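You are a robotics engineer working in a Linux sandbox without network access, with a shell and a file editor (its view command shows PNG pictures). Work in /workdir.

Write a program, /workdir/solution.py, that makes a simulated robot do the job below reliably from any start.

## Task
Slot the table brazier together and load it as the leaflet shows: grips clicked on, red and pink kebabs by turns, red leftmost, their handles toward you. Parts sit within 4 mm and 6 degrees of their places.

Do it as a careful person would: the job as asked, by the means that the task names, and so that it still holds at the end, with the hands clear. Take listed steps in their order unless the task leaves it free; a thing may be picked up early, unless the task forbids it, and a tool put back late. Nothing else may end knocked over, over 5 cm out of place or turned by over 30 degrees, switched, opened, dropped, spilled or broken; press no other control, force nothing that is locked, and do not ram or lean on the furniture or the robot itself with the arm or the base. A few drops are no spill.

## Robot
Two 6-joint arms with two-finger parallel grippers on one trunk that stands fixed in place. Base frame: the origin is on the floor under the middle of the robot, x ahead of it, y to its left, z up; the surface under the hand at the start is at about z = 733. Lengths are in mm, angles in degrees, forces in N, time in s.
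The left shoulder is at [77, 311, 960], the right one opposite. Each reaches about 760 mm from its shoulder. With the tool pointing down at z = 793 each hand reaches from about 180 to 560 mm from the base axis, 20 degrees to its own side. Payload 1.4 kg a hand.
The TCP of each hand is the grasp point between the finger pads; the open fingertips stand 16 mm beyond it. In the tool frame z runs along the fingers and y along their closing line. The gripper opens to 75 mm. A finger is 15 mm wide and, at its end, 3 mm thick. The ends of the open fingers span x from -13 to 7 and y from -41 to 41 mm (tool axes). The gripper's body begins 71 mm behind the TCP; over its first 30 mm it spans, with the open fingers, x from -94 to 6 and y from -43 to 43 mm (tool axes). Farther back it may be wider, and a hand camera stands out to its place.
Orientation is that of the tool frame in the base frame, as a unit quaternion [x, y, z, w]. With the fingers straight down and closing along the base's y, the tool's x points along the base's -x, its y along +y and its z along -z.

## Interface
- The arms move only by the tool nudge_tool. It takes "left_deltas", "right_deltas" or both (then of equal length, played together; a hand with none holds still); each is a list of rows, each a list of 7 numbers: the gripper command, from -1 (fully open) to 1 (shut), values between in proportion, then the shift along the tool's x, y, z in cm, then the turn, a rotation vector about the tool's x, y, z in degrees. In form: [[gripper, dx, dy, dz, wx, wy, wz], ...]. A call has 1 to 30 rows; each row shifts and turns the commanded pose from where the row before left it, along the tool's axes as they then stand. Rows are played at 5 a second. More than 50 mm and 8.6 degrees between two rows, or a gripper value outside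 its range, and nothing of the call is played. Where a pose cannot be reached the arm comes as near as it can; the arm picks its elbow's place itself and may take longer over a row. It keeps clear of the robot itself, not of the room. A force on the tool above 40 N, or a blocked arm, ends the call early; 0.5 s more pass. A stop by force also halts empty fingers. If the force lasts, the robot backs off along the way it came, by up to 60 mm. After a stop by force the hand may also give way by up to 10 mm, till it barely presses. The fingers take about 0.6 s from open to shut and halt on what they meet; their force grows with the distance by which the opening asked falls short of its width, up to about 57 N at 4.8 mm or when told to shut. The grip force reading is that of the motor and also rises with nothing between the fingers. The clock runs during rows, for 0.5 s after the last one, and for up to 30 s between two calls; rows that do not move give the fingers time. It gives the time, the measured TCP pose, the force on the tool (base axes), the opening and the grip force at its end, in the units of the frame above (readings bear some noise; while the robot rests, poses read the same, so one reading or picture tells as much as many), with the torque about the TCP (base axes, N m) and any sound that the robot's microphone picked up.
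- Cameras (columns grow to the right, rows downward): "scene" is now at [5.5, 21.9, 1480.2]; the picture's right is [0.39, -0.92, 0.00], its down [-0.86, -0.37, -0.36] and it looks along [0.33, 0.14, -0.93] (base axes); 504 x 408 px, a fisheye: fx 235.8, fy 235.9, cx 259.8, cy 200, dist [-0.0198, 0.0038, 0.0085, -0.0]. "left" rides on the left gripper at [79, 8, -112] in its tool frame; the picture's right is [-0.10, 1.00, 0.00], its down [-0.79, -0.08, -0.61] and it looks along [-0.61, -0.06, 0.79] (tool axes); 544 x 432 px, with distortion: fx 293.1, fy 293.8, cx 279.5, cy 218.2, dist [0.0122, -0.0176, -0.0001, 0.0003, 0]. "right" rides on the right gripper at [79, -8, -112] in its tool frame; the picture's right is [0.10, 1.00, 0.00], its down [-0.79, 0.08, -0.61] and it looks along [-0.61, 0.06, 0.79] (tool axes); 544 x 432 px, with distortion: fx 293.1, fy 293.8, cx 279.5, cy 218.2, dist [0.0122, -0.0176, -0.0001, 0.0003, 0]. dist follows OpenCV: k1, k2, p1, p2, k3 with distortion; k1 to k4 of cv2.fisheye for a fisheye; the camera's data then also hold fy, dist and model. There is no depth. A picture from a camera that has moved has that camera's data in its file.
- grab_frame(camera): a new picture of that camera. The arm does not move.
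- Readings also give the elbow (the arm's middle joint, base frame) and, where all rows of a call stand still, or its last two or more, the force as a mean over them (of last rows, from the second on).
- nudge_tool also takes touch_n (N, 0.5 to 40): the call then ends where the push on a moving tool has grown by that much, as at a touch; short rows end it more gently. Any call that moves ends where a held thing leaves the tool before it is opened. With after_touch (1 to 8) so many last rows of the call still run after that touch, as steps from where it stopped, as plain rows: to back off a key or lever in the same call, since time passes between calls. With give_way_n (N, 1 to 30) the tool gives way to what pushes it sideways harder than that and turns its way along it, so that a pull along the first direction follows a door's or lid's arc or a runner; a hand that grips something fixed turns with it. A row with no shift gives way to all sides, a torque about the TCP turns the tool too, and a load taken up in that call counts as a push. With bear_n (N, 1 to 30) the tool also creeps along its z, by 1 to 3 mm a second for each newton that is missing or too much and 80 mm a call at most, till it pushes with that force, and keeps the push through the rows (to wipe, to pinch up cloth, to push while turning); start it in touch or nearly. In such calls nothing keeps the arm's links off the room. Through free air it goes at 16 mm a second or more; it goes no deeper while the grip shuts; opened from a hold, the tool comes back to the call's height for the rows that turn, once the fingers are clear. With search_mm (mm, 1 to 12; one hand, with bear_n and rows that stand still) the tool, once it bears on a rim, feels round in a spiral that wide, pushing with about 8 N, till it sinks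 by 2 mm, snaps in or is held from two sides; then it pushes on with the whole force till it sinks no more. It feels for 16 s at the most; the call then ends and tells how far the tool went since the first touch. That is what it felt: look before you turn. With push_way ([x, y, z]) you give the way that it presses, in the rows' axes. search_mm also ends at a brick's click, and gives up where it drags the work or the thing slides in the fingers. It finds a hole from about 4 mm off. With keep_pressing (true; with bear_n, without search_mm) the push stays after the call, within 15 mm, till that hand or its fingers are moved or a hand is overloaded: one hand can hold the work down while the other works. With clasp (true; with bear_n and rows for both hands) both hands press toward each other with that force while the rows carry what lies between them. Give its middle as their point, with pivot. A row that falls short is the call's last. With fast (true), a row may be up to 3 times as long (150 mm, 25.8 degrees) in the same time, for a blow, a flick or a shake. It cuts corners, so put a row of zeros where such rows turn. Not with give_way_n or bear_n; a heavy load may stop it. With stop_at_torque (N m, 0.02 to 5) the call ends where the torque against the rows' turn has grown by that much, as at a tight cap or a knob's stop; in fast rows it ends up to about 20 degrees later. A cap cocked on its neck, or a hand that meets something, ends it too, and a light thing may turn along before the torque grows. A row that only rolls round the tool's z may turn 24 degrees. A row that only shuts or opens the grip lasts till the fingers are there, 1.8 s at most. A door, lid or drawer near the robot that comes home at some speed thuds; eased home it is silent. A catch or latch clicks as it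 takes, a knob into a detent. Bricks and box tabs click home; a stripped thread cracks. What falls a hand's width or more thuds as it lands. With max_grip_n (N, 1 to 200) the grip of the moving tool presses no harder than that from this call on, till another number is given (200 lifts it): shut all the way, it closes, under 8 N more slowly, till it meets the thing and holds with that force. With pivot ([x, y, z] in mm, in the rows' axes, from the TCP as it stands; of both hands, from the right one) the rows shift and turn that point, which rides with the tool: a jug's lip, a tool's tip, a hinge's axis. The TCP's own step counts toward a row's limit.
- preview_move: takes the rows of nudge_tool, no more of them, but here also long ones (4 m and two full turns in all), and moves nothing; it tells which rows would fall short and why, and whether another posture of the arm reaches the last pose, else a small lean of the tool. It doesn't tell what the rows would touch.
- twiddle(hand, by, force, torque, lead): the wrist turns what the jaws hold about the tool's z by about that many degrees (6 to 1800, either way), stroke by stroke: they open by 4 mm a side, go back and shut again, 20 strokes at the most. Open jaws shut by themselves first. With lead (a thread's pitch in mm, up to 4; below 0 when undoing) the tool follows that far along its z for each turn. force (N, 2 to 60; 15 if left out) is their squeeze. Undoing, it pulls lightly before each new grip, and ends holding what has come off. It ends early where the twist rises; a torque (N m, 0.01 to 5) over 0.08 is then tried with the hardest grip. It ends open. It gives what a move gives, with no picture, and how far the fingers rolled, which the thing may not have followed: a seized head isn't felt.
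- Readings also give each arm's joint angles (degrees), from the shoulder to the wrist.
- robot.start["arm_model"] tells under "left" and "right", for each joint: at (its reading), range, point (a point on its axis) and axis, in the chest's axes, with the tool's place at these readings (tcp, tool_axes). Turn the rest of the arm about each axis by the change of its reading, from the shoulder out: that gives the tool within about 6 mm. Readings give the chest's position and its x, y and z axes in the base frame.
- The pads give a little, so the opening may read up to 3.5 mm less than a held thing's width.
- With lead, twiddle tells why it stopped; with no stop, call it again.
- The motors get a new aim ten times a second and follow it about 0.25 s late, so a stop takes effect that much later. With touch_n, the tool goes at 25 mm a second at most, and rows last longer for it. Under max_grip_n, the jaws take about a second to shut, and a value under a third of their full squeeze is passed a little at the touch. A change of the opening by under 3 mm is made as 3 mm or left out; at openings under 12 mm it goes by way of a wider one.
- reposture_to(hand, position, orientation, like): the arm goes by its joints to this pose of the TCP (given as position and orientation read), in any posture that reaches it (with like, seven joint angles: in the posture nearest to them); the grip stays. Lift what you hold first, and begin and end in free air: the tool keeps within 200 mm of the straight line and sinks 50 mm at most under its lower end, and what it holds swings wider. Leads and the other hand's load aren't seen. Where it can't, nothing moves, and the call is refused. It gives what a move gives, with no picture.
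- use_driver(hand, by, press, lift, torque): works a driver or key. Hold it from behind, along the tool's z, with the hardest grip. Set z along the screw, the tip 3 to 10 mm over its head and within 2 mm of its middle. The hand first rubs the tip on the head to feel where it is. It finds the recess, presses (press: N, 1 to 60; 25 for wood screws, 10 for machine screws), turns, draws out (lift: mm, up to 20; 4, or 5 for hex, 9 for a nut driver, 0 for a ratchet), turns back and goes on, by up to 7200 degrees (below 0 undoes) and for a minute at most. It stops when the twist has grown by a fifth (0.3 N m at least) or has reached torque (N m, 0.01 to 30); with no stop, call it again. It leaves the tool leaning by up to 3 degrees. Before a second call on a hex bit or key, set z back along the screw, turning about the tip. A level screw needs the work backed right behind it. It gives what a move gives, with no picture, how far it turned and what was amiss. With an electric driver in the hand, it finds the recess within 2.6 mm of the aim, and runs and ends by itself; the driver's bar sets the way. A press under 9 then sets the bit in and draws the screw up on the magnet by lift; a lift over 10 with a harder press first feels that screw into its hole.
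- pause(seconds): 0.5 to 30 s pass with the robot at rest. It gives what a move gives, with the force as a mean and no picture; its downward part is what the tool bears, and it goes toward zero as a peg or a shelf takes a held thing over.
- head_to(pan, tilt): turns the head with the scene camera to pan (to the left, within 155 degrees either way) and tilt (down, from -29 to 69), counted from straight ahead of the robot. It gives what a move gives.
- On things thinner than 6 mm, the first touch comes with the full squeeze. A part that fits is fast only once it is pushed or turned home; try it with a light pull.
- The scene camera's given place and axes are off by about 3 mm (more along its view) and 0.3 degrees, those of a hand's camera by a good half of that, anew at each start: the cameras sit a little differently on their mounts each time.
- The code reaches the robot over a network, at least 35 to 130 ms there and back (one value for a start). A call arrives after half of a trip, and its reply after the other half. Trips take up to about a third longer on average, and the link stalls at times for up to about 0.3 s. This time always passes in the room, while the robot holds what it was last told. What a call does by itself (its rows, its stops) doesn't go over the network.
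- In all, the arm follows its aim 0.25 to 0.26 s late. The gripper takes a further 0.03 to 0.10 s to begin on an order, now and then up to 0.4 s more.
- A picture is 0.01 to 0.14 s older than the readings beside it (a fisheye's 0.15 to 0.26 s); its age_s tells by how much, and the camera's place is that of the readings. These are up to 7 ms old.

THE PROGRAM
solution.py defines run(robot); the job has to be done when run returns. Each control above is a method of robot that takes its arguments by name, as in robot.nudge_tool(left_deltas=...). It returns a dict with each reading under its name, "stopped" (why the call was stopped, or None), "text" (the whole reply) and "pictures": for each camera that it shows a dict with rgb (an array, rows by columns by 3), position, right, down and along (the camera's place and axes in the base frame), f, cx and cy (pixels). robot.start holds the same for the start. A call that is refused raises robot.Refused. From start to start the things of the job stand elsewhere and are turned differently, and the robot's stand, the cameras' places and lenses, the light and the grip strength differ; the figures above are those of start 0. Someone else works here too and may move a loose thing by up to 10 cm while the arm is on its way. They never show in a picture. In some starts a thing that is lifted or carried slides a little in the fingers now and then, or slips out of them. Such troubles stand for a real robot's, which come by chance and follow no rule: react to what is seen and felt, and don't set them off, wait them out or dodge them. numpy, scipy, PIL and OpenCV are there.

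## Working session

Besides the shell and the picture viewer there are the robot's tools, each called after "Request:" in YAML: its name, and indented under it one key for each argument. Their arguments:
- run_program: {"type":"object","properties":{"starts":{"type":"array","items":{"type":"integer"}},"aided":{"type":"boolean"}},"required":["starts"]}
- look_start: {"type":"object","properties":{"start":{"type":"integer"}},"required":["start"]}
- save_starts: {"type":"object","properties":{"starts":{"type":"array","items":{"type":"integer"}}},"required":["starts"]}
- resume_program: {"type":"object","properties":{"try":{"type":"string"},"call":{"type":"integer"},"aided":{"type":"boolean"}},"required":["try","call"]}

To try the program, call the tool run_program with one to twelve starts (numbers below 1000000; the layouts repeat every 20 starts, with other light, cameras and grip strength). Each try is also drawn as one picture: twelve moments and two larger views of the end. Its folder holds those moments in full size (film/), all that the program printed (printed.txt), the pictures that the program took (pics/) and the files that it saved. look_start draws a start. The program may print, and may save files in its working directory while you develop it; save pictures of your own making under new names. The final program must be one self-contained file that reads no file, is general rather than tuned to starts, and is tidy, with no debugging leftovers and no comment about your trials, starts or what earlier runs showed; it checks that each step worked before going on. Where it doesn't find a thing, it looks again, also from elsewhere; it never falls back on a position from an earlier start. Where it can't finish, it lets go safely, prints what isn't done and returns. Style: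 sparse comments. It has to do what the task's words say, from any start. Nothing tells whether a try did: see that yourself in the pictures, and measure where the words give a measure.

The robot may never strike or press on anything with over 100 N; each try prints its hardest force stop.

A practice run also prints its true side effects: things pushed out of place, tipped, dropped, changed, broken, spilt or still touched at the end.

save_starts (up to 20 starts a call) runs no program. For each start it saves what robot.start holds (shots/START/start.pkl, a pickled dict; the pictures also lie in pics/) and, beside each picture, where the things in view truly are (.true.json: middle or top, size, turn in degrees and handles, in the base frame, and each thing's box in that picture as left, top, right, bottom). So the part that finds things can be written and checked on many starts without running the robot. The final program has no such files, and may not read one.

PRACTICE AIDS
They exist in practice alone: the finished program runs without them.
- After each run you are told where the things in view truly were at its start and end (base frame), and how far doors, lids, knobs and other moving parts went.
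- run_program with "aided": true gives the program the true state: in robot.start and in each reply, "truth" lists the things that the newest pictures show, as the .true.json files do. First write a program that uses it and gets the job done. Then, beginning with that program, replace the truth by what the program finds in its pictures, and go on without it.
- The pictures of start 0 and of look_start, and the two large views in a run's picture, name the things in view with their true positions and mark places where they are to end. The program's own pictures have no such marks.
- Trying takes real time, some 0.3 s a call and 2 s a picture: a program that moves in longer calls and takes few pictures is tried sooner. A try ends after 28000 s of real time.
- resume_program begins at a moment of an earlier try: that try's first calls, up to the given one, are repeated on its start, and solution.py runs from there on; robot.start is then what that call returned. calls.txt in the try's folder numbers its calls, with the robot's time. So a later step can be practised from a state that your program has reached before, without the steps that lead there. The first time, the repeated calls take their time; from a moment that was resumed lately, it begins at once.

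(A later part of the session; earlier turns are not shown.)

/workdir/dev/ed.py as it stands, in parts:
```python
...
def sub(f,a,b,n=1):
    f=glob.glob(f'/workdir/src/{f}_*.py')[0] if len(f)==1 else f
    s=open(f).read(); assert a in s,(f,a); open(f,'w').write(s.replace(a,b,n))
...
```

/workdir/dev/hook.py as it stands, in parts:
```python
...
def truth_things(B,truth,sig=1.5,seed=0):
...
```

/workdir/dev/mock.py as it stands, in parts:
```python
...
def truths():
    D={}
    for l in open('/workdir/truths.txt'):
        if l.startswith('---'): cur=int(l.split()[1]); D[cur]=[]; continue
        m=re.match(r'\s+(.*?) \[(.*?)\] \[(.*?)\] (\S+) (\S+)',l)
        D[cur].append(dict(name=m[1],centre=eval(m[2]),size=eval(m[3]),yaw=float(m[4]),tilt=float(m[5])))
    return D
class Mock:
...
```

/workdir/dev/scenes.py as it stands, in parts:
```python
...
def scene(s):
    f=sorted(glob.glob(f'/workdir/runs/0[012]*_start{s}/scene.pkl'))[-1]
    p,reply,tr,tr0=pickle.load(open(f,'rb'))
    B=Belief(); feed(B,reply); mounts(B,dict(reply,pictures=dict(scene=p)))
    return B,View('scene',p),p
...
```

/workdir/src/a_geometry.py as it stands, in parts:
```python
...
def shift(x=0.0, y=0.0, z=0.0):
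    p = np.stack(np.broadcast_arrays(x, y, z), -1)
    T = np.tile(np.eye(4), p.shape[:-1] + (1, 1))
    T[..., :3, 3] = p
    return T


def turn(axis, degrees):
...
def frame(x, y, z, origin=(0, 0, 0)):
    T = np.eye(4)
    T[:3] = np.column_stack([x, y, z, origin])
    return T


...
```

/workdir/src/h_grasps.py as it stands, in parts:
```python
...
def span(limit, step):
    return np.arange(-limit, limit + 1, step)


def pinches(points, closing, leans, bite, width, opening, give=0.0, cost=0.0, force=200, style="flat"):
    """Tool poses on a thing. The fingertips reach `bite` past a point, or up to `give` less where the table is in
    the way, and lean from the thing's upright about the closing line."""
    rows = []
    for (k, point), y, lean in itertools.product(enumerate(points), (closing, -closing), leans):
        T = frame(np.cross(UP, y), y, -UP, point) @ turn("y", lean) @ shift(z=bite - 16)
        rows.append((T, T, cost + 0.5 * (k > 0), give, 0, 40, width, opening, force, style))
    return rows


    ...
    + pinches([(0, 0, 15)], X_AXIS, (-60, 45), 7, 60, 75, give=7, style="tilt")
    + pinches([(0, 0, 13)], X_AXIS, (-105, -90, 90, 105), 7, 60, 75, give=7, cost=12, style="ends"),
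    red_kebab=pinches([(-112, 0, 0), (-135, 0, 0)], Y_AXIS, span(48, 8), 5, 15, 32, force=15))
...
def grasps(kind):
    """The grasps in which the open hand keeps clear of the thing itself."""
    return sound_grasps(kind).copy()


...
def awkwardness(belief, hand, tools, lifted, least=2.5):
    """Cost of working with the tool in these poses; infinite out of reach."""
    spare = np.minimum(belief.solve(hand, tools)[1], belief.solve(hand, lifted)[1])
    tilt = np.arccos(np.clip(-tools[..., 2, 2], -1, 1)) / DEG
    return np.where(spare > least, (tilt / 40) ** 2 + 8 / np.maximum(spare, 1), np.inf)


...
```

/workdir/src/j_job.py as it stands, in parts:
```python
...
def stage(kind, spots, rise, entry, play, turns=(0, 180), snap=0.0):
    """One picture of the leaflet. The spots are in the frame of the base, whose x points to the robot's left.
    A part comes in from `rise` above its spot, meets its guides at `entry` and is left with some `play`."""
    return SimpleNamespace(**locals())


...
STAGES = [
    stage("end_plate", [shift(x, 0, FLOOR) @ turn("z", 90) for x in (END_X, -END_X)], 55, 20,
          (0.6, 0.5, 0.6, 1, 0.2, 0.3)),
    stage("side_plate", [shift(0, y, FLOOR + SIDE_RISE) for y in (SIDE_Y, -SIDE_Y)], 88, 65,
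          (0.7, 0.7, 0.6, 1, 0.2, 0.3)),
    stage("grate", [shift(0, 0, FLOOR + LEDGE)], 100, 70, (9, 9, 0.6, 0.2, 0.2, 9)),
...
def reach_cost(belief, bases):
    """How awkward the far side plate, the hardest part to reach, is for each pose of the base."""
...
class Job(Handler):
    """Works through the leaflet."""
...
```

```bash
cd /workdir && cat src/e_search.py
```

```text
from d_vision import *  # DEV


# ---------------------------------------------------------------- search

BRASS, BARS = ANY, ANY + 1
PALETTE = np.vstack([COLOURS[:ANY] @ METRIC, (-0.25, -0.1, 0.03)])
DECK = np.array([152.0, 412.0, 895.0])
GROUNDS = dict(tray=[WHITE], leaflet=[WHITE, DARK, BARS, BRASS], base=[DARK, BARS, BRASS], grate=[DARK, BARS, BRASS], rack=[BRASS])
TILTS = dict(grip=(0, 90), end_plate=(0, 99), side_plate=(90,))
RAISED = dict(red_kebab=5, pink_kebab=5, base=4, racked_sides=RACK_FLOOR)


def slab(xs, ys, zs, colour):
    return np.array(list(itertools.product(xs, ys, zs)), float), colour


OUTLINES = {kind: [solid for solid in shape.solids if solid[1] != ANY] for kind, shape in SHAPES.items()}
OUTLINES.update(leaflet=OUTLINES["leaflet"][:1], grate=[slab((-114, 114), (-59, 59), (0, 4), BARS)],
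                side_plate=[slab((-140, 140), (-1.5, 1.5), (0, 72), BRASS)],
                racked_sides=[slab((-140, 140), (y - 1.5, y + 1.5), (0, 72), BRASS) for y in (0, RACK_PITCH)])


def square(size):
    return np.ones((size, size), np.uint8)


def ramp(value, low, high):
    return np.clip((value - low) / (high - low), 0, 1)


def table_spots(front, height):
    return np.column_stack(grid(np.arange(front, 840, 5.0), np.arange(-550, 590, 5.0), height))


def paint(mask, view, points):
    uv = view.project(points[points[:, 2] > 15])
    if len(uv) > 2:
        cv2.fillConvexPoly(mask, cv2.convexHull(np.clip(uv, -2000, 2000).round().astype(np.int32)), 1)


def silhouette(belief, view, camera, names, grow):
    mask = np.zeros(view.size[::-1], np.uint8)
    for name in names:
        T, s = inv(camera) @ belief.pose(name), belief.shape(name)
        for _, skin in s.hulls[:s.body if name == view.camera else None]:
            paint(mask, view, carry(T, skin))
    return cv2.dilate(mask, square(2 * grow + 1))


class Snapshot:
    """A picture sorted by colour, with the place that it was taken from."""

    def __init__(self, belief, view):
        self.view, self.pose, self.joints = view, belief.pose(view.key), dict(belief.joints)
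        self.hidden = self.mask(belief, HANDS, 4)
        self.paint(self.hidden, np.column_stack(grid((0, DECK[0]), np.linspace(-DECK[1], DECK[1], 9), DECK[2])))
        for hand in set(HANDS) - {view.camera}:
            for ball, radius in zip(arm_spheres(hand, belief.pose(hand)), ARM_RADII):
                self.paint(self.hidden, ball + np.vstack([np.eye(3), -np.eye(3)]) * radius * 1.2)
        features = view.features - self.wood(self.hidden | self.mask(belief, belief.things))
        light = features[..., 0].copy()
        features[..., 0] = np.clip(light, -0.7, 0.2)
        miss = norm((features[..., None, :] - PALETTE) / (0.2, 0.3, 0.2)) ** 2
        odds = np.exp((miss.min(-1, keepdims=True) - miss) / 2)
        like = list(np.moveaxis(odds / odds.sum(-1, keepdims=True), -1, 0))
        like[DARK] = np.maximum(like[DARK] + like[WHITE] * ramp(light, -0.05, -0.25), ramp(light, -0.45, -0.6) / 2)
        reach = 2 * int(view.focal[0] * 14 / (self.pose[2, 3] - TABLE)) + 1
        like[WHITE] = cv2.morphologyEx(like[WHITE], cv2.MORPH_CLOSE, square(reach + 4))
        _, hue, saturation = np.moveaxis(cv2.blur(features, (3, 3)), -1, 0)
        like[BRASS] = ramp(light, -0.05, -0.18) * ramp(hue, 0.16, 0.04) * ramp(np.abs(saturation), 0.4, 0.25)
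        like[BRASS] -= cv2.morphologyEx(like[BRASS], cv2.MORPH_OPEN, square(4 * reach))
        stripes = cv2.blur(np.abs(light - cv2.blur(light, (reach // 2 | 1,) * 2)), (reach, reach))
        like.append(ramp(stripes, 0.05, 0.15) * (cv2.blur(light, (reach, reach)) < -0.3))
        self.like = np.dstack(like).astype(np.float32)

    def wood(self, covered):
        """The colour of the bare table, as it varies over the picture."""
        features, table = self.view.features, np.zeros_like(covered)
        for y in range(-520, 560, 120):
            self.paint(table, np.column_stack(grid(np.linspace(220, 800, 6), (y, y + 120), TABLE)))
        bare = table > covered
        ground = features[bare] if bare.sum() > 100 else features.reshape(-1, 3)
        wood = np.median(ground[ground[:, 2] >= np.median(ground[:, 2])], 0)
        size = int(self.view.focal[0] * 170 / (self.pose[2, 3] - TABLE))
        for scale in (4 * size, size, size, size):
            weight = (bare * np.exp(-norm((features - wood - (0.08, 0, 0)) / (0.25, 0.2, 0.2)) ** 2) + 1e-4)[..., None]
            sums = np.dstack([weight * np.where(weight > 1e-3, features, wood), weight]).astype(np.float32)
            sums = cv2.blur(cv2.blur(sums, (scale, scale)), (scale, scale))
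            wood = sums[..., :3] / sums[..., 3:]
        return wood

    def lookup(self, image, points, outside=0, channel=slice(None)):
        local = carry(inv(self.pose).astype(points.dtype), points)
        uv = np.clip(self.view.project(local) + 1.5, 0, self.view.size + 1).astype(int)
        return np.pad(image, ((1, 1), (1, 1), (0, 0)), constant_values=outside)[uv[..., 1], uv[..., 0], channel]

    def paint(self, mask, points):
        paint(mask, self.view, carry(inv(self.pose), points))

    def mask(self, belief, names, grow=1):
        return silhouette(belief, self.view, self.pose, names, grow)

    def evidence(self, belief, backdrop=None):
        """For each pixel and colour: 1 where it shows, -1 where it doesn't, 0 where known things leave it open."""
        out = 2 * self.like - 1
        for name in set(belief.things) - {backdrop}:
            kind, colours = belief.things[name].kind, range(BARS + 1)
            covered = self.mask(belief, [name], 2 if kind in GROUNDS else 1) > 0
            out[covered] = np.maximum(out[covered], 0) * ~np.isin(colours, GROUNDS.get(kind, colours))
        out[self.hidden > 0] = 0
        return out


@functools.lru_cache
def faces(kind, count):
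    """Points spread evenly over a thing's faces, with the outward area and the colour that each stands for."""
    triangles = [(points[simplex], plane[:3], colour) for points, colour in OUTLINES[kind]
                 for convex in [ConvexHull(points)] for simplex, plane in zip(convex.simplices, convex.equations)]
    corners, normals, colours = map(np.array, zip(*triangles))
    areas = np.cumsum(norm(np.cross(corners[:, 1] - corners[:, 0], corners[:, 2] - corners[:, 0])) / 2)
    k = np.searchsorted(areas, (np.arange(count) + 0.5) / count * areas[-1])
    shares = np.diff(np.sort(np.outer(np.arange(count), (0.7549, 0.5698)) % 1), prepend=0, append=1)
    return np.einsum("ni,nij->nj", shares, corners[k]), normals[k] * areas[-1] / count, colours[k]


def coverage(shots, kind, poses, count, size=1.0):
    """Area of the thing that lies on its colours less the area that does not, and the whole area, over all views."""
    points, areas, colours = faces(kind, count)
    middle = points.mean(0)
    X = carry(poses, middle + size * (points - middle)).astype(np.float32)
    score = whole = 0
    for shot, evidence in shots:
        facing = np.maximum(unit(carry(inv(poses), shot.pose[None, :3, 3])[:, 0] - middle) @ areas.T, 0) * size ** 2
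        score, whole = score + (facing * shot.lookup(evidence, X, channel=colours)).sum(1), whole + facing.sum(1)
    return score, whole


def outline_match(shots, poses, reach):
    """Length of an end plate's outline that lies on edges of the pictures."""
    s = SHAPES["end_plate"].samples
    s = s[np.abs(s[:, 1] - 1.5) < 0.1]
    sides = carry(poses, np.vstack([s[:, :3] * (1, 0, 1) + k * reach * s[:, 6:9] for k in (-1, 1)])).astype(np.float32)
    total = 0
    for shot, evidence in shots:
        inner, outer = np.split(shot.lookup(np.dstack([shot.view.features, evidence[..., DARK]]), sides), 2, 1)
        total = total + np.tanh(norm((outer - inner)[..., :3]) / 0.3) * (inner[..., 3] > 0) @ s[:, 14]
    return total


def propose(belief, snapshots, kind, rng, free=False, count=3000):
    """Poses in which a thing of this kind best explains the pictures, each with the share of it that shows.
    It rests on the table or, if free, may lean on something."""
    shots = [(shot, shot.evidence(belief, "leaflet" if free else None)) for shot in snapshots]
    corners = np.vstack([points for points, _ in OUTLINES[kind]])
    middle, floor = (corners.min(0) + corners.max(0)) / 2, TABLE + RAISED.get(kind, 0)
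    tilts = rng.choice(TILTS.get(kind, [0]), count) + free * rng.normal(0, 25, count) * rng.integers(2, size=count)
    poses = turn("z", rng.uniform(0, 360, count)) @ turn("x", tilts) @ shift(*-middle)
    spots, colour = table_spots(belief.front, floor + middle[2]), OUTLINES[kind][-1][1]
    odds = np.maximum(sum(shot.lookup(evidence, spots, channel=colour) for shot, evidence in shots), 0) ** 2 + 1e-6
    poses = shift(*spots[rng.choice(len(spots), count, p=odds.astype(float) / odds.astype(float).sum())].T) @ poses
    radius, freedom = norm(corners - middle).max(), np.array([1, 1, free, free, free, 1])
    box = np.array(list(itertools.product(*zip(corners.min(0), corners.max(0)))))
    for scale in (20, 14, 10, 7, 5, 3.5, 2.5, 1.5, 1):
        low = carry(poses, corners)[..., 2].min(1) - floor
        poses = shift(z=(np.clip(low, 0, 25) * free if scale < 20 else 0) - low) @ poses
        score, whole = coverage(shots, kind, poses, 120 if scale > 7 else 400)
        fill = score / whole
        if kind in ("briquette", "grip"):
            score = 1.45 * score - 0.45 * coverage(shots, kind, poses, 120, 1.8)[0]
        if kind == "end_plate":
            score = 0.3 * score + 25 * outline_match(shots, poses, max(2, 0.7 * scale))
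        if kind in ("racked_sides", "end_plate"):
            score = score * fill ** 2
        x, y, _ = carry(poses, [middle])[:, 0].T
        order = np.argsort(-score * (x > belief.front) * (np.abs(y - 20) < 570))
        marks, best = carry(poses, box), []
        while len(order) and len(best) < (30 if scale > 7 else 10):
            best.append(order[0])
            order = order[norm(marks[order] - marks[order[0]]).max(1) > 20]
        if scale == 1:
            return [(poses[k], fill[k]) for k in best if score[k] > 0.6 * score[best[0]] and fill[k] > 0.1]
        seeds = poses[np.repeat(best, 12 + 150 // np.arange(2, len(best) + 2))]
        if free and scale > 3:
            seeds[::4] = seeds[::4] @ shift(z=95) @ turn("y", 180)
        steps = rng.normal(size=(len(seeds), 6)) * freedom * np.repeat((scale, 1.3 * scale / radius / DEG), 3)
        pivots = shift(*carry(seeds, [middle])[:, 0].T)
        poses = np.vstack([poses[best], pivots @ from_vector(steps * rng.uniform(0.2, 1, (len(seeds), 1))) @ inv(pivots) @ seeds])


def is_gone(belief, shot, name):
    """Whether the picture speaks against the thing's believed place more than for it."""
    shots = [(shot, shot.evidence(belief, name))]
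    score, whole = coverage(shots, belief.things[name].kind, belief.pose(name)[None], 400)
    FILLS.append(f"{name}:{score[0] / whole[0]:.2f}")  # DEV
    return score[0] < -0.1 * whole[0]
FILLS=[]  # DEV


def enter(belief, name, kind, T, far=5.0, leaning=False):
    """Puts a thing into the belief at a pose that is good to about `far`."""
    belief.put(name, kind, T, [0.01] * 6)
    angle = far / SHAPES[kind].radius / DEG
    sigma = [far, far, far, angle, angle, angle] if leaning else [far, far, 0.5, 0.3, 0.3, angle]
    belief.loosen(name, sigma, shift(*carry(T, [SHAPES[kind].middle])[0]))


def lay(belief, name, kind, T):
    """Enters a thing found on the table, or the rack with its two side plates. Returns the names to check."""
    if kind != "racked_sides":
        enter(belief, name, kind, T)
        return [name]
    if heading(T) > 0:
        T = T @ shift(0, RACK_PITCH) @ turn("z", 180)
    enter(belief, "rack", "rack", shift(z=-RACK_FLOOR) @ T, 14)
    names = ["side_plate1", "side_plate2"]
    for k, name in enumerate(names):
        belief.put(name, "side_plate", shift(0, k * RACK_PITCH, RACK_FLOOR), [3, 0.7, 0.5, 1, 0.2, 0.4], "rack")
        belief.attach(name, None)
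    return names


def adopt(belief, view, name, kind, candidates):
    """Enters a thing at the candidate pose whose edges agree best with the picture. Returns whether any did."""
    trials = []
    for T, fill in candidates:
        trial = copy.deepcopy(belief)
        score = fill + fit(trial, view, lay(trial, name, kind, T), 0.45).quality
        trials += [(score, trial)] * int(score > 0.85)
        if score > 1.4:
            break
    if trials:
        vars(belief).update(vars(max(trials, key=lambda trial: trial[0])[1]))
    return bool(trials)


def spot(belief, shot, name, kind, rng):
    return adopt(belief, shot.view, name, kind, propose(belief, [shot], kind, rng)[:4])


def recall(belief, shots, name):
    """Fits a thing in earlier pictures of the hands' cameras. Returns the share of its edges that agree."""
    now, fits = belief.joints, []
    for shot in [shot for shot in shots[::-1] if shot.view.camera in HANDS] * 2:
        belief.joints = shot.joints
        fits.append(fit(belief, shot.view, [name], 0.5))
    belief.joints, fits = now, fits[len(fits) // 2:]
    return sum(f.quality * f.seen for f in fits) / (sum(f.seen for f in fits) + 10)


def place_end_plates(belief, shots, names, rng):
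    """Enters the end plates, each in turn with the other one known. Returns how well each agrees."""
    agreement = dict.fromkeys(names, 0.0)
    for name in names * len(names):
        if agreement[name] < 0.55:
            belief.things.pop(name, None)
            for T, _ in propose(belief, shots, "end_plate", rng, True)[:1]:
                enter(belief, name, "end_plate", T, 5, True)
                agreement[name] = recall(belief, shots, name)
    return agreement


def pocket_side(belief, view, name):
    """Above 0 if the grey cheek that marks a grip's pocket shows where it is believed to be, below 0 if opposite."""
    T = inv(belief.pose(view.key)) @ belief.pose(name)
    facing = unit(inv(T)[:3, 3])[1]
    x, z = grid((-25, -21, -10, -5, 0, 5, 10, 21, 25), (3, 5, 7, 19, 21, 23))
    redness = sample(view.log, view.project(carry(T, np.c_[x, np.full(len(x), 6.5 * np.sign(facing)), z]))) @ (1, -0.3, -0.3)
    return abs(facing) * redness @ (np.where(np.abs(x) < 15, 1 / 15, -1 / 12) * np.sign(z - 13))
```

```bash
cd /workdir; cd dev; OMP_NUM_THREADS=1 timeout 500 python3 t9.py -v 4 2>&1 | tail -40
```

```text
>> choose ('left', 'side_plate1') flat [  0.9   0.   60.9 179.4   0.  -14.1] 0.6
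>> put side_plate1 left ('side_plate', 0) [0.4 2.3]
>> choose ('left', 'side_plate2') flat [ -0.9   0.   60.9 179.4   0.   14.1] 1.5
>> put side_plate2 left ('side_plate', 1) [inf 1.1]
>> choose ('left', 'grate') flat [  0.    2.2  26.7 118.7 118.7 -16.7] 0.8
>> put grate left ('grate', 0) [0.4 inf]
>> choose ('left', 'briquette1') edge [  0.   0.  13. 180.   0.   0.] 2.1
>> put briquette1 left ('briquette', 0) [1.9 inf]
>> choose ('left', 'briquette2') edge [  2.3   0.   12.8 179.3   0.  -15.7] 2.4
>> put briquette2 left ('briquette', 1) [2.2 inf]
pick grip1
pick grip2
left 22 13.3 [ 0.  12.5  9.6] [ 0.  -1.   0.3] low [1.5] {} [-57.7 -26.6]
left 28 13.3 [ 0.  11.4 13. ] [ 0. -1. -0.] low [1.5] {} [-27. -27.]
left 23 13.4 [ 0.  11.4 13. ] [ 0. -1. -0.] low [1.5] {} [-28.1   1.5]
seat
left 12 0.4 [ 1.4  0.  23.9] [-0.2  0.  -1. ] low [122.5] {} [12. 12.]
left 11 0.4 [ 2.7  0.  23.5] [-0.3  0.  -0.9] low [121.8] {} [12. 12.]
left 10 0.7 [ 4.   0.  22.9] [-0.5  0.  -0.9] low [121.3] {} [12. 12.]
left 13 0.8 [ 0.  0. 24.] [ 0.  0. -1.] low [123.5] {} [12. 12.]
seat
left 3 0.4 [-1.4  0.  23.9] [ 0.2  0.  -1. ] low [122.5] {} [12. 12.]
left 2 0.4 [-2.7  0.  23.5] [ 0.3  0.  -0.9] low [121.8] {} [12. 12.]
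left 1 0.7 [-4.   0.  22.9] [ 0.5  0.  -0.9] low [121.3] {} [12. 12.]
left 4 0.8 [ 0.  0. 24.] [ 0.  0. -1.] low [123.5] {} [12. 12.]
pick grip1
right 18 1.8 [ 0.  12.  21.9] [ 0.  -0.9 -0.5] low [1.5] {'red_kebab1': -3.5999999046325684, 'pink_kebab2': -3.5999999046325684, 'pink_kebab3': -2.0, 'tray': 1.2000000476837158} [-5.3 12. ]
right 23 12.8 [ 0.  11.4 13. ] [ 0. -1. -0.] low [1.5] {} [-31.6   1.5]
right 22 14.0 [ 0.  12.5  9.6] [ 0.  -1.   0.3] low [1.5] {} [-58.4 -26.6]
pick grip2
right 18 1.8 [ 0.  12.  21.9] [ 0.  -0.9 -0.5] low [1.5] {'red_kebab2': 4.400000095367432, 'red_kebab3': -2.700000047683716, 'pink_kebab3': -3.0999999046325684, 'tray': 6.099999904632568} [-4.5 12. ]
right 23 12.7 [ 0.  11.4 13. ] [ 0. -1. -0.] low [1.5] {} [-29.2   1.5]
right 22 13.3 [ 0.  12.5  9.6] [ 0.  -1.   0.3] low [1.5] {} [-58.2 -26.6]
seat
right 23 17.3 [ 0.  9. 13.] [ 0. -1. -0.] low [29.5] {'briquette2': -7.0, 'grate': -1.2999999523162842} [-7.  6.]
right 22 19.6 [ 0.   8.7 10.7] [ 0.  -1.   0.3] low [-3.6] {'base': -1.7000000476837158, 'briquette1': -9.300000190734863, 'briquette2': 2.0, 'grate': -1.7999999523162842, 'side_plate1': 3.0, 'side_plate2': 3.0} [-28.8  -9.3]
seat
right 27 17.3 [ 0. -9. 13.] [ 0.  1. -0.] low [29.5] {'briquette2': -7.0, 'grate': -1.2999999523162842} [-7.  6.]
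right 26 19.6 [ 0.  -8.7 10.7] [0.  1.  0.3] low [-3.6] {'base': -1.7000000476837158, 'briquette1': -9.300000190734863, 'briquette2': 2.0, 'grate': -1.7999999523162842, 'side_plate1': 3.0, 'side_plate2': 3.0} [-28.8  -9.3]
4 [465. 123.] L0 LR1 L0 L1 L0 L0 L1  !!Setback('no way to take a grip to its place') calls 132 pics 39 6s
```

```bash
cd /workdir && awk '/^--- (4|7|13|1|18)( |$)/{f=1;print;next} /^---/{f=0} f' truths.txt | grep -v kebab | cut -c1-110; ls shots/4/pics; grep -n grip truths.txt | cut -c1-100 | awk '{print $4,$5,$6,$7,$8,$9,$10,$11,$12}' | head -3
```

```text
--- 1 [272.3, 26.5, 952.3] [203.1, -518.1, 987.2] [-4.6, 68.8] [-0.0, 0.1, 960.1] [   9.7   -4.5 1480.1]
   brazier base [561.0, -34.0, 747.0] [300.0, 205.0, 29.0] 95.0 0 [733.0, 762.0] 
   brazier end plate [550.0, 280.0, 801.0] [180.0, 32.0, 125.0] -90.0 0 [739.0, 864.0] 
   brazier end plate [642.0, 371.0, 745.0] [180.0, 32.0, 125.0] -62.0 98 [721.0, 769.0] 
   charcoal briquette [283.0, -157.0, 749.0] [86.0, 36.0, 31.0] -166.0 0 [733.0, 764.0] 
   charcoal briquette [336.0, -72.0, 749.0] [86.0, 36.0, 31.0] 138.0 0 [733.0, 764.0] 
   coal grate [350.0, 221.0, 749.0] [229.0, 118.0, 32.0] -89.0 0 [733.0, 765.0] 
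   notched side plate [440.0, 280.0, 776.0] [280.0, 3.0, 75.0] -90.0 0 [739.0, 814.0] 
   notched side plate [495.0, 280.0, 776.0] [280.0, 3.0, 75.0] -90.0 0 [739.0, 814.0] 
   wooden carrying grip [323.0, -462.0, 746.0] [60.0, 13.0, 26.0] -102.0 0 [733.0, 759.0] 
   wooden carrying grip [376.0, -173.0, 739.0] [60.0, 13.0, 26.0] -2.0 90 [733.0, 746.0] 
--- 4 [291.9, 164.5, 1008.0] [357.8, -165.1, 951.2] [17.1, 68.8] [-0.1, -0.1, 960.0] [   7.4   16.4 1480.2]
   brazier base [465.0, 123.0, 747.0] [300.0, 205.0, 29.0] -91.0 0 [733.0, 762.0] 
   brazier end plate [500.0, 430.0, 801.0] [180.0, 32.0, 125.0] -90.0 0 [739.0, 864.0] 
   brazier end plate [630.0, 481.0, 746.0] [180.0, 32.0, 125.0] -94.0 95 [725.0, 768.0] 
   charcoal briquette [272.0, 39.0, 749.0] [86.0, 36.0, 31.0] 71.0 0 [733.0, 764.0] 
   charcoal briquette [315.0, 184.0, 749.0] [86.0, 36.0, 31.0] 100.0 0 [733.0, 764.0] 
   coal grate [283.0, 442.0, 749.0] [229.0, 118.0, 32.0] 91.0 0 [733.0, 765.0] 
   notched side plate [390.0, 430.0, 776.0] [280.0, 3.0, 75.0] -90.0 0 [739.0, 814.0] 
   notched side plate [445.0, 430.0, 776.0] [280.0, 3.0, 75.0] -90.0 0 [739.0, 814.0] 
   wooden carrying grip [216.0, -277.0, 739.0] [60.0, 13.0, 26.0] 103.0 90 [733.0, 746.0] 
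   wooden carrying grip [223.0, -168.0, 739.0] [60.0, 13.0, 26.0] 86.0 90 [733.0, 746.0] 
--- 7 [327.0, 223.0, 952.1] [284.1, -429.0, 983.7] [1.1, 68.8] [0.1, -0.0, 960.0] [9.9000e+00 1.0000e+00 1.480
   brazier base [487.0, 194.0, 747.0] [300.0, 205.0, 29.0] -178.0 0 [733.0, 762.0] 
   brazier end plate [500.0, 480.0, 801.0] [180.0, 32.0, 125.0] -90.0 0 [739.0, 864.0] 
   brazier end plate [555.0, 480.0, 801.0] [180.0, 32.0, 125.0] -90.0 0 [739.0, 864.0] 
   charcoal briquette [242.0, 286.0, 749.0] [86.0, 36.0, 31.0] 60.0 0 [733.0, 764.0] 
   charcoal briquette [286.0, 174.0, 749.0] [86.0, 36.0, 31.0] -96.0 0 [733.0, 764.0] 
   coal grate [267.0, 498.0, 749.0] [229.0, 118.0, 32.0] -84.0 0 [733.0, 765.0] 
   notched side plate [390.0, 480.0, 776.0] [280.0, 3.0, 75.0] -90.0 0 [739.0, 814.0] 
   notched side plate [445.0, 480.0, 776.0] [280.0, 3.0, 75.0] -90.0 0 [739.0, 814.0] 
   wooden carrying grip [235.0, -214.0, 739.0] [60.0, 13.0, 26.0] 100.0 90 [733.0, 746.0] 
   wooden carrying grip [275.0, 77.0, 739.0] [60.0, 13.0, 26.0] 93.0 90 [733.0, 746.0] 
--- 13 [321.2, 535.1, 951.3] [264.2, -453.2, 989.3] [9.2, 59.2] [0.1, -0.2, 959.9] [  20.7   10.7 1490.5]
   brazier base [493.0, 84.0, 747.0] [300.0, 205.0, 29.0] -91.0 0 [733.0, 762.0] 
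   brazier end plate [484.0, 408.0, 801.0] [180.0, 32.0, 125.0] 87.0 0 [739.0, 864.0] 
   brazier end plate [690.0, 450.0, 744.0] [180.0, 32.0, 125.0] -127.0 99 [719.0, 770.0] 
   charcoal briquette [304.0, 217.0, 749.0] [86.0, 36.0, 31.0] -64.0 0 [733.0, 764.0] 
   charcoal briquette [312.0, -7.0, 749.0] [86.0, 36.0, 31.0] 77.0 0 [733.0, 764.0] 
   coal grate [263.0, 472.0, 749.0] [229.0, 118.0, 32.0] -86.0 0 [733.0, 765.0] 
   notched side plate [390.0, 430.0, 776.0] [280.0, 3.0, 75.0] -90.0 0 [739.0, 814.0] 
   notched side plate [445.0, 430.0, 776.0] [280.0, 3.0, 75.0] -90.0 0 [739.0, 814.0] 
   wooden carrying grip [231.0, -12.0, 739.0] [60.0, 13.0, 26.0] 81.0 90 [733.0, 746.0] 
   wooden carrying grip [278.0, -148.0, 746.0] [60.0, 13.0, 26.0] -64.0 0 [733.0, 759.0] 
--- 18 [359.3, 482.4, 949.2] [234.3, -490.1, 1025.4] [-6.1, 48.7] [-0.1, 0.2, 959.9] [  31.8   -8.3 1503.9]
   brazier base [562.0, 18.0, 747.0] [300.0, 205.0, 29.0] -91.0 0 [733.0, 762.0] 
   brazier end plate [600.0, 330.0, 801.0] [180.0, 32.0, 125.0] -90.0 0 [739.0, 864.0] 
   brazier end plate [717.0, 358.0, 753.0] [180.0, 32.0, 125.0] -88.0 83 [730.0, 776.0] 
   charcoal briquette [370.0, 94.0, 749.0] [86.0, 36.0, 31.0] 175.0 0 [733.0, 764.0] 
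   charcoal briquette [379.0, -13.0, 749.0] [86.0, 36.0, 31.0] -48.0 0 [733.0, 764.0] 
   coal grate [369.0, 251.0, 749.0] [229.0, 118.0, 32.0] -95.0 0 [733.0, 765.0] 
   notched side plate [490.0, 330.0, 776.0] [280.0, 3.0, 75.0] -90.0 0 [739.0, 814.0] 
   notched side plate [545.0, 330.0, 776.0] [280.0, 3.0, 75.0] -90.0 0 [739.0, 814.0] 
   wooden carrying grip [319.0, -190.0, 739.0] [60.0, 13.0, 26.0] 95.0 90 [733.0, 746.0] 
   wooden carrying grip [328.0, -313.0, 746.0] [60.0, 13.0, 26.0] -76.0 0 [733.0, 759.0] 
000_left.json
000_left.png
000_left.true.json
000_right.json
000_right.png
000_right.true.json
000_scene.json
000_scene.png
000_scene.true.json
grip [310.0, -246.0, 739.0] [60.0, 13.0, 26.0] 115.0 90
grip [314.0, -158.0, 739.0] [60.0, 13.0, 26.0] 44.0 90
grip [323.0, -462.0, 746.0] [60.0, 13.0, 26.0] -102.0 0
```

```bash
cd /workdir && python3 -c "
import cv2,glob
ims=[cv2.imread(glob.glob(f'shots/{s}/pics/*scene.png')[0]) for s in (4,7)]
import numpy as np
cv2.imwrite('v/o.png',cv2.resize(np.hstack(ims),None,fx=1.5,fy=1.5))"
```

```text
(no output)
```

View /workdir/v/o.png

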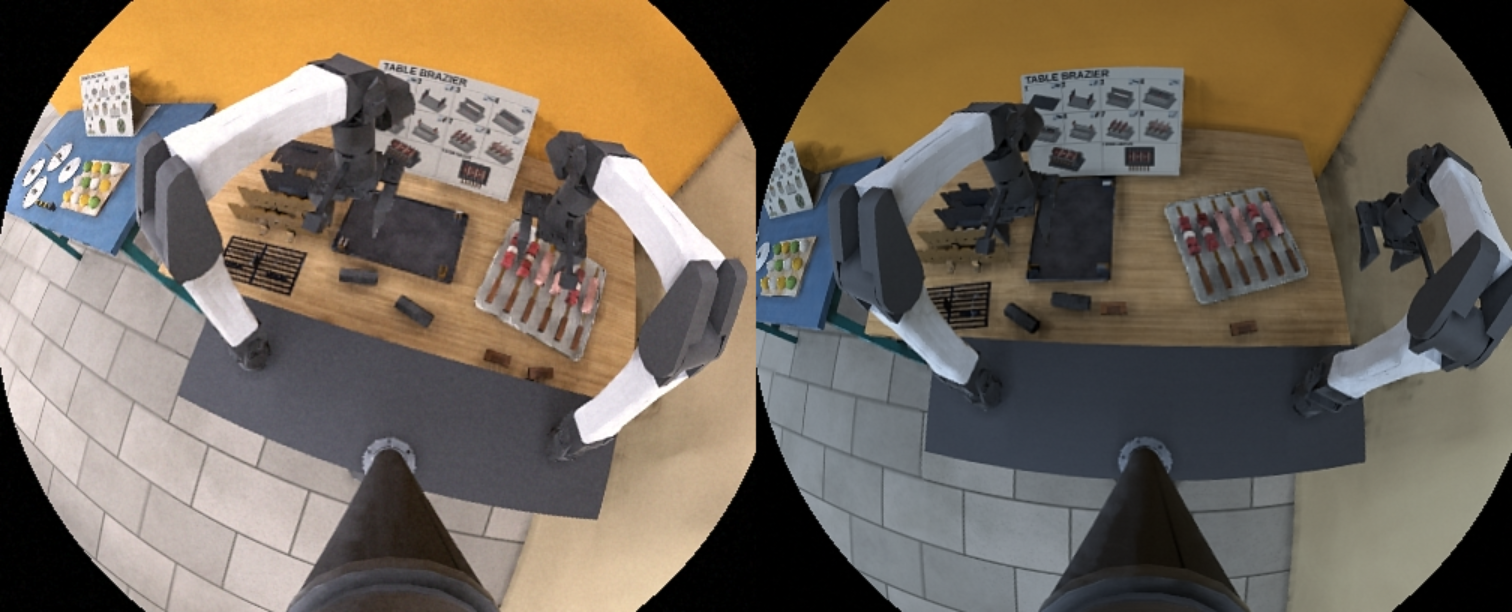

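```bash
cd /workdir/dev && cat ed.py && python3 - <<'E'
from ed import *
sub('h','''def pinches(points, closing, leans, bite, width, opening, give=0.0, cost=0.0, force=200, style="flat"):''','''def pinches(points, closing, leans, bite, width, opening, give=0.0, cost=0.0, force=200, style="flat", at=np.eye(4)):''')
sub('h','''        T = frame(np.cross(UP, y), y, -UP, point) @ turn("y", lean) @ shift(z=bite - 16)''','''        T = at @ frame(np.cross(UP, y), y, -UP, point) @ turn("y", lean) @ shift(z=bite - 16)''')
sub('h','''    + pinches([(0, 0, 13)], X_AXIS, (-105, -90, 90, 105), 7, 60, 75, give=7, cost=12, style="ends"),''','''    + [row for angle, (closing, width) in itertools.product((90, -90), ((X_AXIS, 60), (Y_AXIS, 26))) for row in pinches(
        [(0, 0, 0)], closing, span(15, 15), 6, width, width + 15, 5, 12, 200, "lying", shift(z=13) @ turn("x", angle))],''')
E
OMP_NUM_THREADS=1 timeout 500 python3 t9.py 4 7 13 2>&1 | tail; cat > t23.py <<'E'
from mock import *
from j_job import *
D=truths(); R=Job(Mock(18)); B=R.belief; truth_things(B,D[18])
for y in (-60,-20,20,60,100,140,190):
    P=shift(np.arange(470,580,10),y,TABLE)@turn('z',90)
    print(y,reach_cost(B,P))
E
python3 t23.py; OMP_NUM_THREADS=1 timeout 500 python3 t9.py -v 18 1 2>&1 | cut -c1-220
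```

```text
import glob
def sub(f,a,b,n=1):
    f=glob.glob(f'/workdir/src/{f}_*.py')[0] if len(f)==1 else f
    s=open(f).read(); assert a in s,(f,a); open(f,'w').write(s.replace(a,b,n))
def between(f,a,b,new):
    "replaces from the start of a up to (not including) b"
    f=glob.glob(f'/workdir/src/{f}_*.py')[0] if len(f)==1 else f
    s=open(f).read(); i=s.index(a); j=s.index(b,i) if b else len(s); open(f,'w').write(s[:i]+new+s[j:])
4 [465. 123.] L0 LR1 L0 L1 L0 L0 L1 R_L_L0 R_L_R1 L0 L1 R2 L0 R1 R2  calls 301 pics 95 16s
7 [479.4 160.7] L_L_L0 L1 L0 L1 L0 L0 L1 L_L_L0 R_L_L1 L0 R1 R2 R0 R1 R2  calls 338 pics 95 15s
13 [493.  84.] L0 LR1 L0 L1 L0 L0 L1 L0 R_L_R1 L0 R1 R2 R0 R1 R2  calls 271 pics 87 12s
-60 [2.1 2.3 2.5 3.1 4.  inf inf inf inf inf inf]
-20 [2.1 2.4 2.3 2.8 3.4 inf inf inf inf inf inf]
20 [1.6 1.8 1.8 2.5 3.  inf inf inf inf inf inf]
60 [1.1 1.3 1.5 2.1 3.  inf inf inf inf inf inf]
100 [0.9 1.1 1.5 1.9 3.5 inf inf inf inf inf inf]
140 [0.9 1.1 1.4 2.  inf inf inf inf inf inf inf]
190 [1.  1.2 1.7 2.5 inf inf inf inf inf inf inf]
>> slide [554.  26.] -81.0 [21. 22. 11.]
>> choose ('left', 'end_plate1') askew [   3.8   -2.3  123.6 -157.9    6.3   42.3] 8.2
>> put end_plate1 left ('end_plate', 0) [0.8 inf]
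>> choose ('left', 'end_plate2') ledge [  0.   23.   49.1   0.  169.1 -61.6] 19.3
>> put end_plate2 left ('end_plate', 1) [inf inf]
>> put end_plate2 right ('end_plate', 1) [inf  1.]
>> choose ('left', 'side_plate1') flat [  2.7   0.   60.3 175.    0.  -42. ] 1.8
>> put side_plate1 left ('side_plate', 0) [ 1. inf]
pick side_plate2
left 6 0.4 [ 0.  0. 61.] [ 0.  0. -1.] low [50.5] {} [12. 12.]
left 7 0.5 [ 0.9  0.  60.9] [-0.2  0.  -1. ] low [49.8] {} [12. 12.]
left 5 0.5 [-0.9  0.  60.9] [ 0.2  0.  -1. ] low [49.6] {} [12. 12.]
seat
left 32 3.5 [42.2  0.  59.2] [-0.7  0.  -0.7] low [69.3] {'end_plate1': -1.0} [-8.5 12. ]
seat
left 65 3.5 [-42.2   0.   59.2] [ 0.7  0.  -0.7] low [69.3] {'end_plate1': -1.0} [-8.5 12. ]
pick side_plate2
seat
seat
18 [555.   25.9] L_L0 LR1 L0  !!Setback('no way to take a side_plate to its place') calls 72 pics 21 3s
>> slide [521. -50.] 100.0 [29. 32. 31. 28. 27. 25.]
>> choose ('left', 'end_plate1') flat [ -2.7   0.  103.5   0.  160.    0. ] 2.5
>> put end_plate1 left ('end_plate', 0) [inf 0.7]
>> choose ('left', 'end_plate2') ledge [-3.1 20.9 35.  99.4 11.  13.1] 10.8
>> put end_plate2 left ('end_plate', 1) [inf inf]
>> put end_plate2 right ('end_plate', 1) [inf 0.7]
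>> choose ('left', 'side_plate2') flat [ -2.7   0.   60.3   0.  153.    0. ] 2.1
>> put side_plate2 left ('side_plate', 0) [inf 1.4]
>> choose ('left', 'side_plate1') flat [ -4.9   0.   58.5   0.  126.    0. ] 8.2
>> put side_plate1 left ('side_plate', 1) [inf 4.9]
>> choose ('left', 'grate') flat [   0.     0.    27.   127.3 -127.3    0. ] 12.2
>> put grate left ('grate', 0) [inf inf]
seat
seat
seat
right 1 0.8 [ 0.   3.3 26.3] [ 0.  -0.4 -0.9] low [53.] {} [12. 12.]
right 0 0.9 [ 0.   4.2 25.8] [ 0.  -0.5 -0.8] low [52.8] {} [12. 12.]
seat
right 10 0.8 [ 0.  -3.3 26.3] [ 0.   0.4 -0.9] low [53.] {} [12. 12.]
right 9 0.9 [ 0.  -4.2 25.8] [ 0.   0.5 -0.8] low [52.8] {} [12. 12.]
1 [520.3 -50.3] R_L0 LR1 L0 L1 L !!Setback('no spot to leave grate for the other hand') calls 104 pics 28 4s
```

```bash
cd /workdir/dev && cat > t23.py <<'E'
from mock import *
from j_job import *
D=truths(); R=Job(Mock(18)); B=R.belief; truth_things(B,D[18])
def rc(stage,seat,bases,hand):
    ch=grasps(stage.kind); ch=ch[ch.cost==0]
    tools=(bases@seat)[:,None]@ch.pose
    return awkwardness(B,hand,tools,shift(z=stage.rise)@tools).min(1)
print(np.arange(470,560,10))
for a in (76,90,104):
  for y in (-60,-20,20,60,140):
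    P=shift(np.arange(470,560,10),y,TABLE)@turn('z',a)
    print(a,y,rc(STAGES[1],STAGES[1].spots[1],P,'left'),rc(STAGES[1],STAGES[1].spots[1],P,'right'),rc(STAGES[2],STAGES[2].spots[0],P,'left'))
for s in range(20): print(s,[(t['centre'][:2],t['yaw']) for t in D[s] if 'grate' in t['name'] or 'base' in t['name']],end='; ')
E
python3 t23.py
```

```text
[470 480 490 500 510 520 530 540 550]
76 -60 [inf inf inf inf inf inf inf inf inf] [1.2 1.3 1.5 1.7 1.8 2.1 2.3 2.5 3. ] [1.  1.1 1.2 1.3 1.6 2.4 inf inf inf]
76 -20 [inf inf inf inf inf inf inf inf inf] [1.3 1.5 1.7 1.8 2.  2.3 2.4 2.7 3.7] [0.8 0.9 0.9 1.  1.  1.1 1.2 1.5 2. ]
76 20 [inf inf inf inf inf inf inf inf inf] [1.6 1.7 1.8 2.1 2.3 2.4 2.7 3.5 inf] [0.6 0.7 0.7 0.8 0.9 0.9 1.  1.  1.1]
76 60 [inf inf inf inf inf inf inf inf inf] [1.8 2.  2.2 2.3 2.5 2.8 4.2 inf inf] [0.5 0.6 0.6 0.6 0.7 0.7 0.8 0.9 0.9]
76 140 [inf inf inf inf inf inf inf inf inf] [2.5 2.8 3.8 inf inf inf inf inf inf] [0.4 0.4 0.4 0.4 0.5 0.6 0.6 0.6 0.7]
90 -60 [2.7 3.7 inf inf inf inf inf inf inf] [1.1 1.3 1.5 2.1 inf inf inf inf inf] [1.2 1.3 1.6 2.2 inf inf inf inf inf]
90 -20 [2.4 2.6 3.2 inf inf inf inf inf inf] [1.6 1.8 1.8 3.1 inf inf inf inf inf] [0.9 1.  1.  1.1 1.2 1.4 1.7 2.6 inf]
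90 20 [1.6 1.8 1.8 3.1 inf inf inf inf inf] [2.4 2.6 3.2 inf inf inf inf inf inf] [0.7 0.7 0.8 0.9 0.9 1.  1.1 1.2 1.3]
90 60 [1.1 1.3 1.5 2.1 inf inf inf inf inf] [2.7 3.7 inf inf inf inf inf inf inf] [0.5 0.6 0.6 0.7 0.7 0.8 0.9 0.9 1. ]
90 140 [0.9 1.1 1.4 2.  inf inf inf inf inf] [inf inf inf inf inf inf inf inf inf] [0.4 0.4 0.4 0.5 0.5 0.6 0.6 0.7 0.7]
104 -60 [1.8 2.  2.2 2.3 2.5 2.8 4.2 inf inf] [inf inf inf inf inf inf inf inf inf] [2.1 inf inf inf inf inf inf inf inf]
104 -20 [1.6 1.7 1.8 2.1 2.3 2.4 2.7 3.5 inf] [inf inf inf inf inf inf inf inf inf] [1.  1.1 1.3 1.5 1.9 3.3 inf inf inf]
104 20 [1.3 1.5 1.7 1.8 2.  2.3 2.4 2.7 3.7] [inf inf inf inf inf inf inf inf inf] [0.7 0.8 0.9 1.  1.1 1.2 1.3 1.6 2.5]
104 60 [1.2 1.3 1.5 1.7 1.8 2.1 2.3 2.5 3. ] [inf inf inf inf inf inf inf inf inf] [0.5 0.6 0.7 0.7 0.8 0.9 1.  1.1 1.2]
104 140 [0.9 1.1 1.3 1.4 1.3 1.4 1.4 1.7 2.2] [inf inf inf inf inf inf inf inf inf] [0.4 0.4 0.4 0.5 0.5 0.6 0.7 0.7 0.8]
0 [((517.0, 102.0), -98.0), ((313.0, 433.0), 81.0)]; 1 [((561.0, -34.0), 95.0), ((350.0, 221.0), -89.0)]; 2 [((454.0, 22.0), -91.0), ((290.0, 341.0), 95.0)]; 3 [((513.0, 92.0), -85.0), ((336.0, 510.0), -81.0)]; 4 [((465.0, 123.0), -91.0), ((283.0, 442.0), 91.0)]; 5 [((483.0, -2.0), -91.0), ((337.0, 457.0), 88.0)]; 6 [((488.0, 82.0), -91.0), ((287.0, 454.0), -91.0)]; 7 [((487.0, 194.0), -178.0), ((267.0, 498.0), -84.0)]; 8 [((519.0, 0.0), -78.0), ((346.0, 384.0), -87.0)]; 9 [((524.0, 94.0), 172.0), ((313.0, 384.0), -87.0)]; 10 [((439.0, 113.0), -93.0), ((259.0, 447.0), -89.0)]; 11 [((528.0, 110.0), -85.0), ((322.0, 449.0), -92.0)]; 12 [((473.0, -1.0), 86.0), ((284.0, 351.0), -91.0)]; 13 [((493.0, 84.0), -91.0), ((263.0, 472.0), -86.0)]; 14 [((507.0, 110.0), -88.0), ((337.0, 403.0), -88.0)]; 15 [((516.0, 77.0), -172.0), ((327.0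, 332.0), 90.0)]; 16 [((531.0, 50.0), -94.0), ((322.0, 345.0), -86.0)]; 17 [((491.0, 90.0), -86.0), ((283.0, 458.0), 71.0)]; 18 [((562.0, 18.0), -91.0), ((369.0, 251.0), -95.0)]; 19 [((527.0, 58.0), -93.0), ((319.0, 430.0), -88.0)]; 
```

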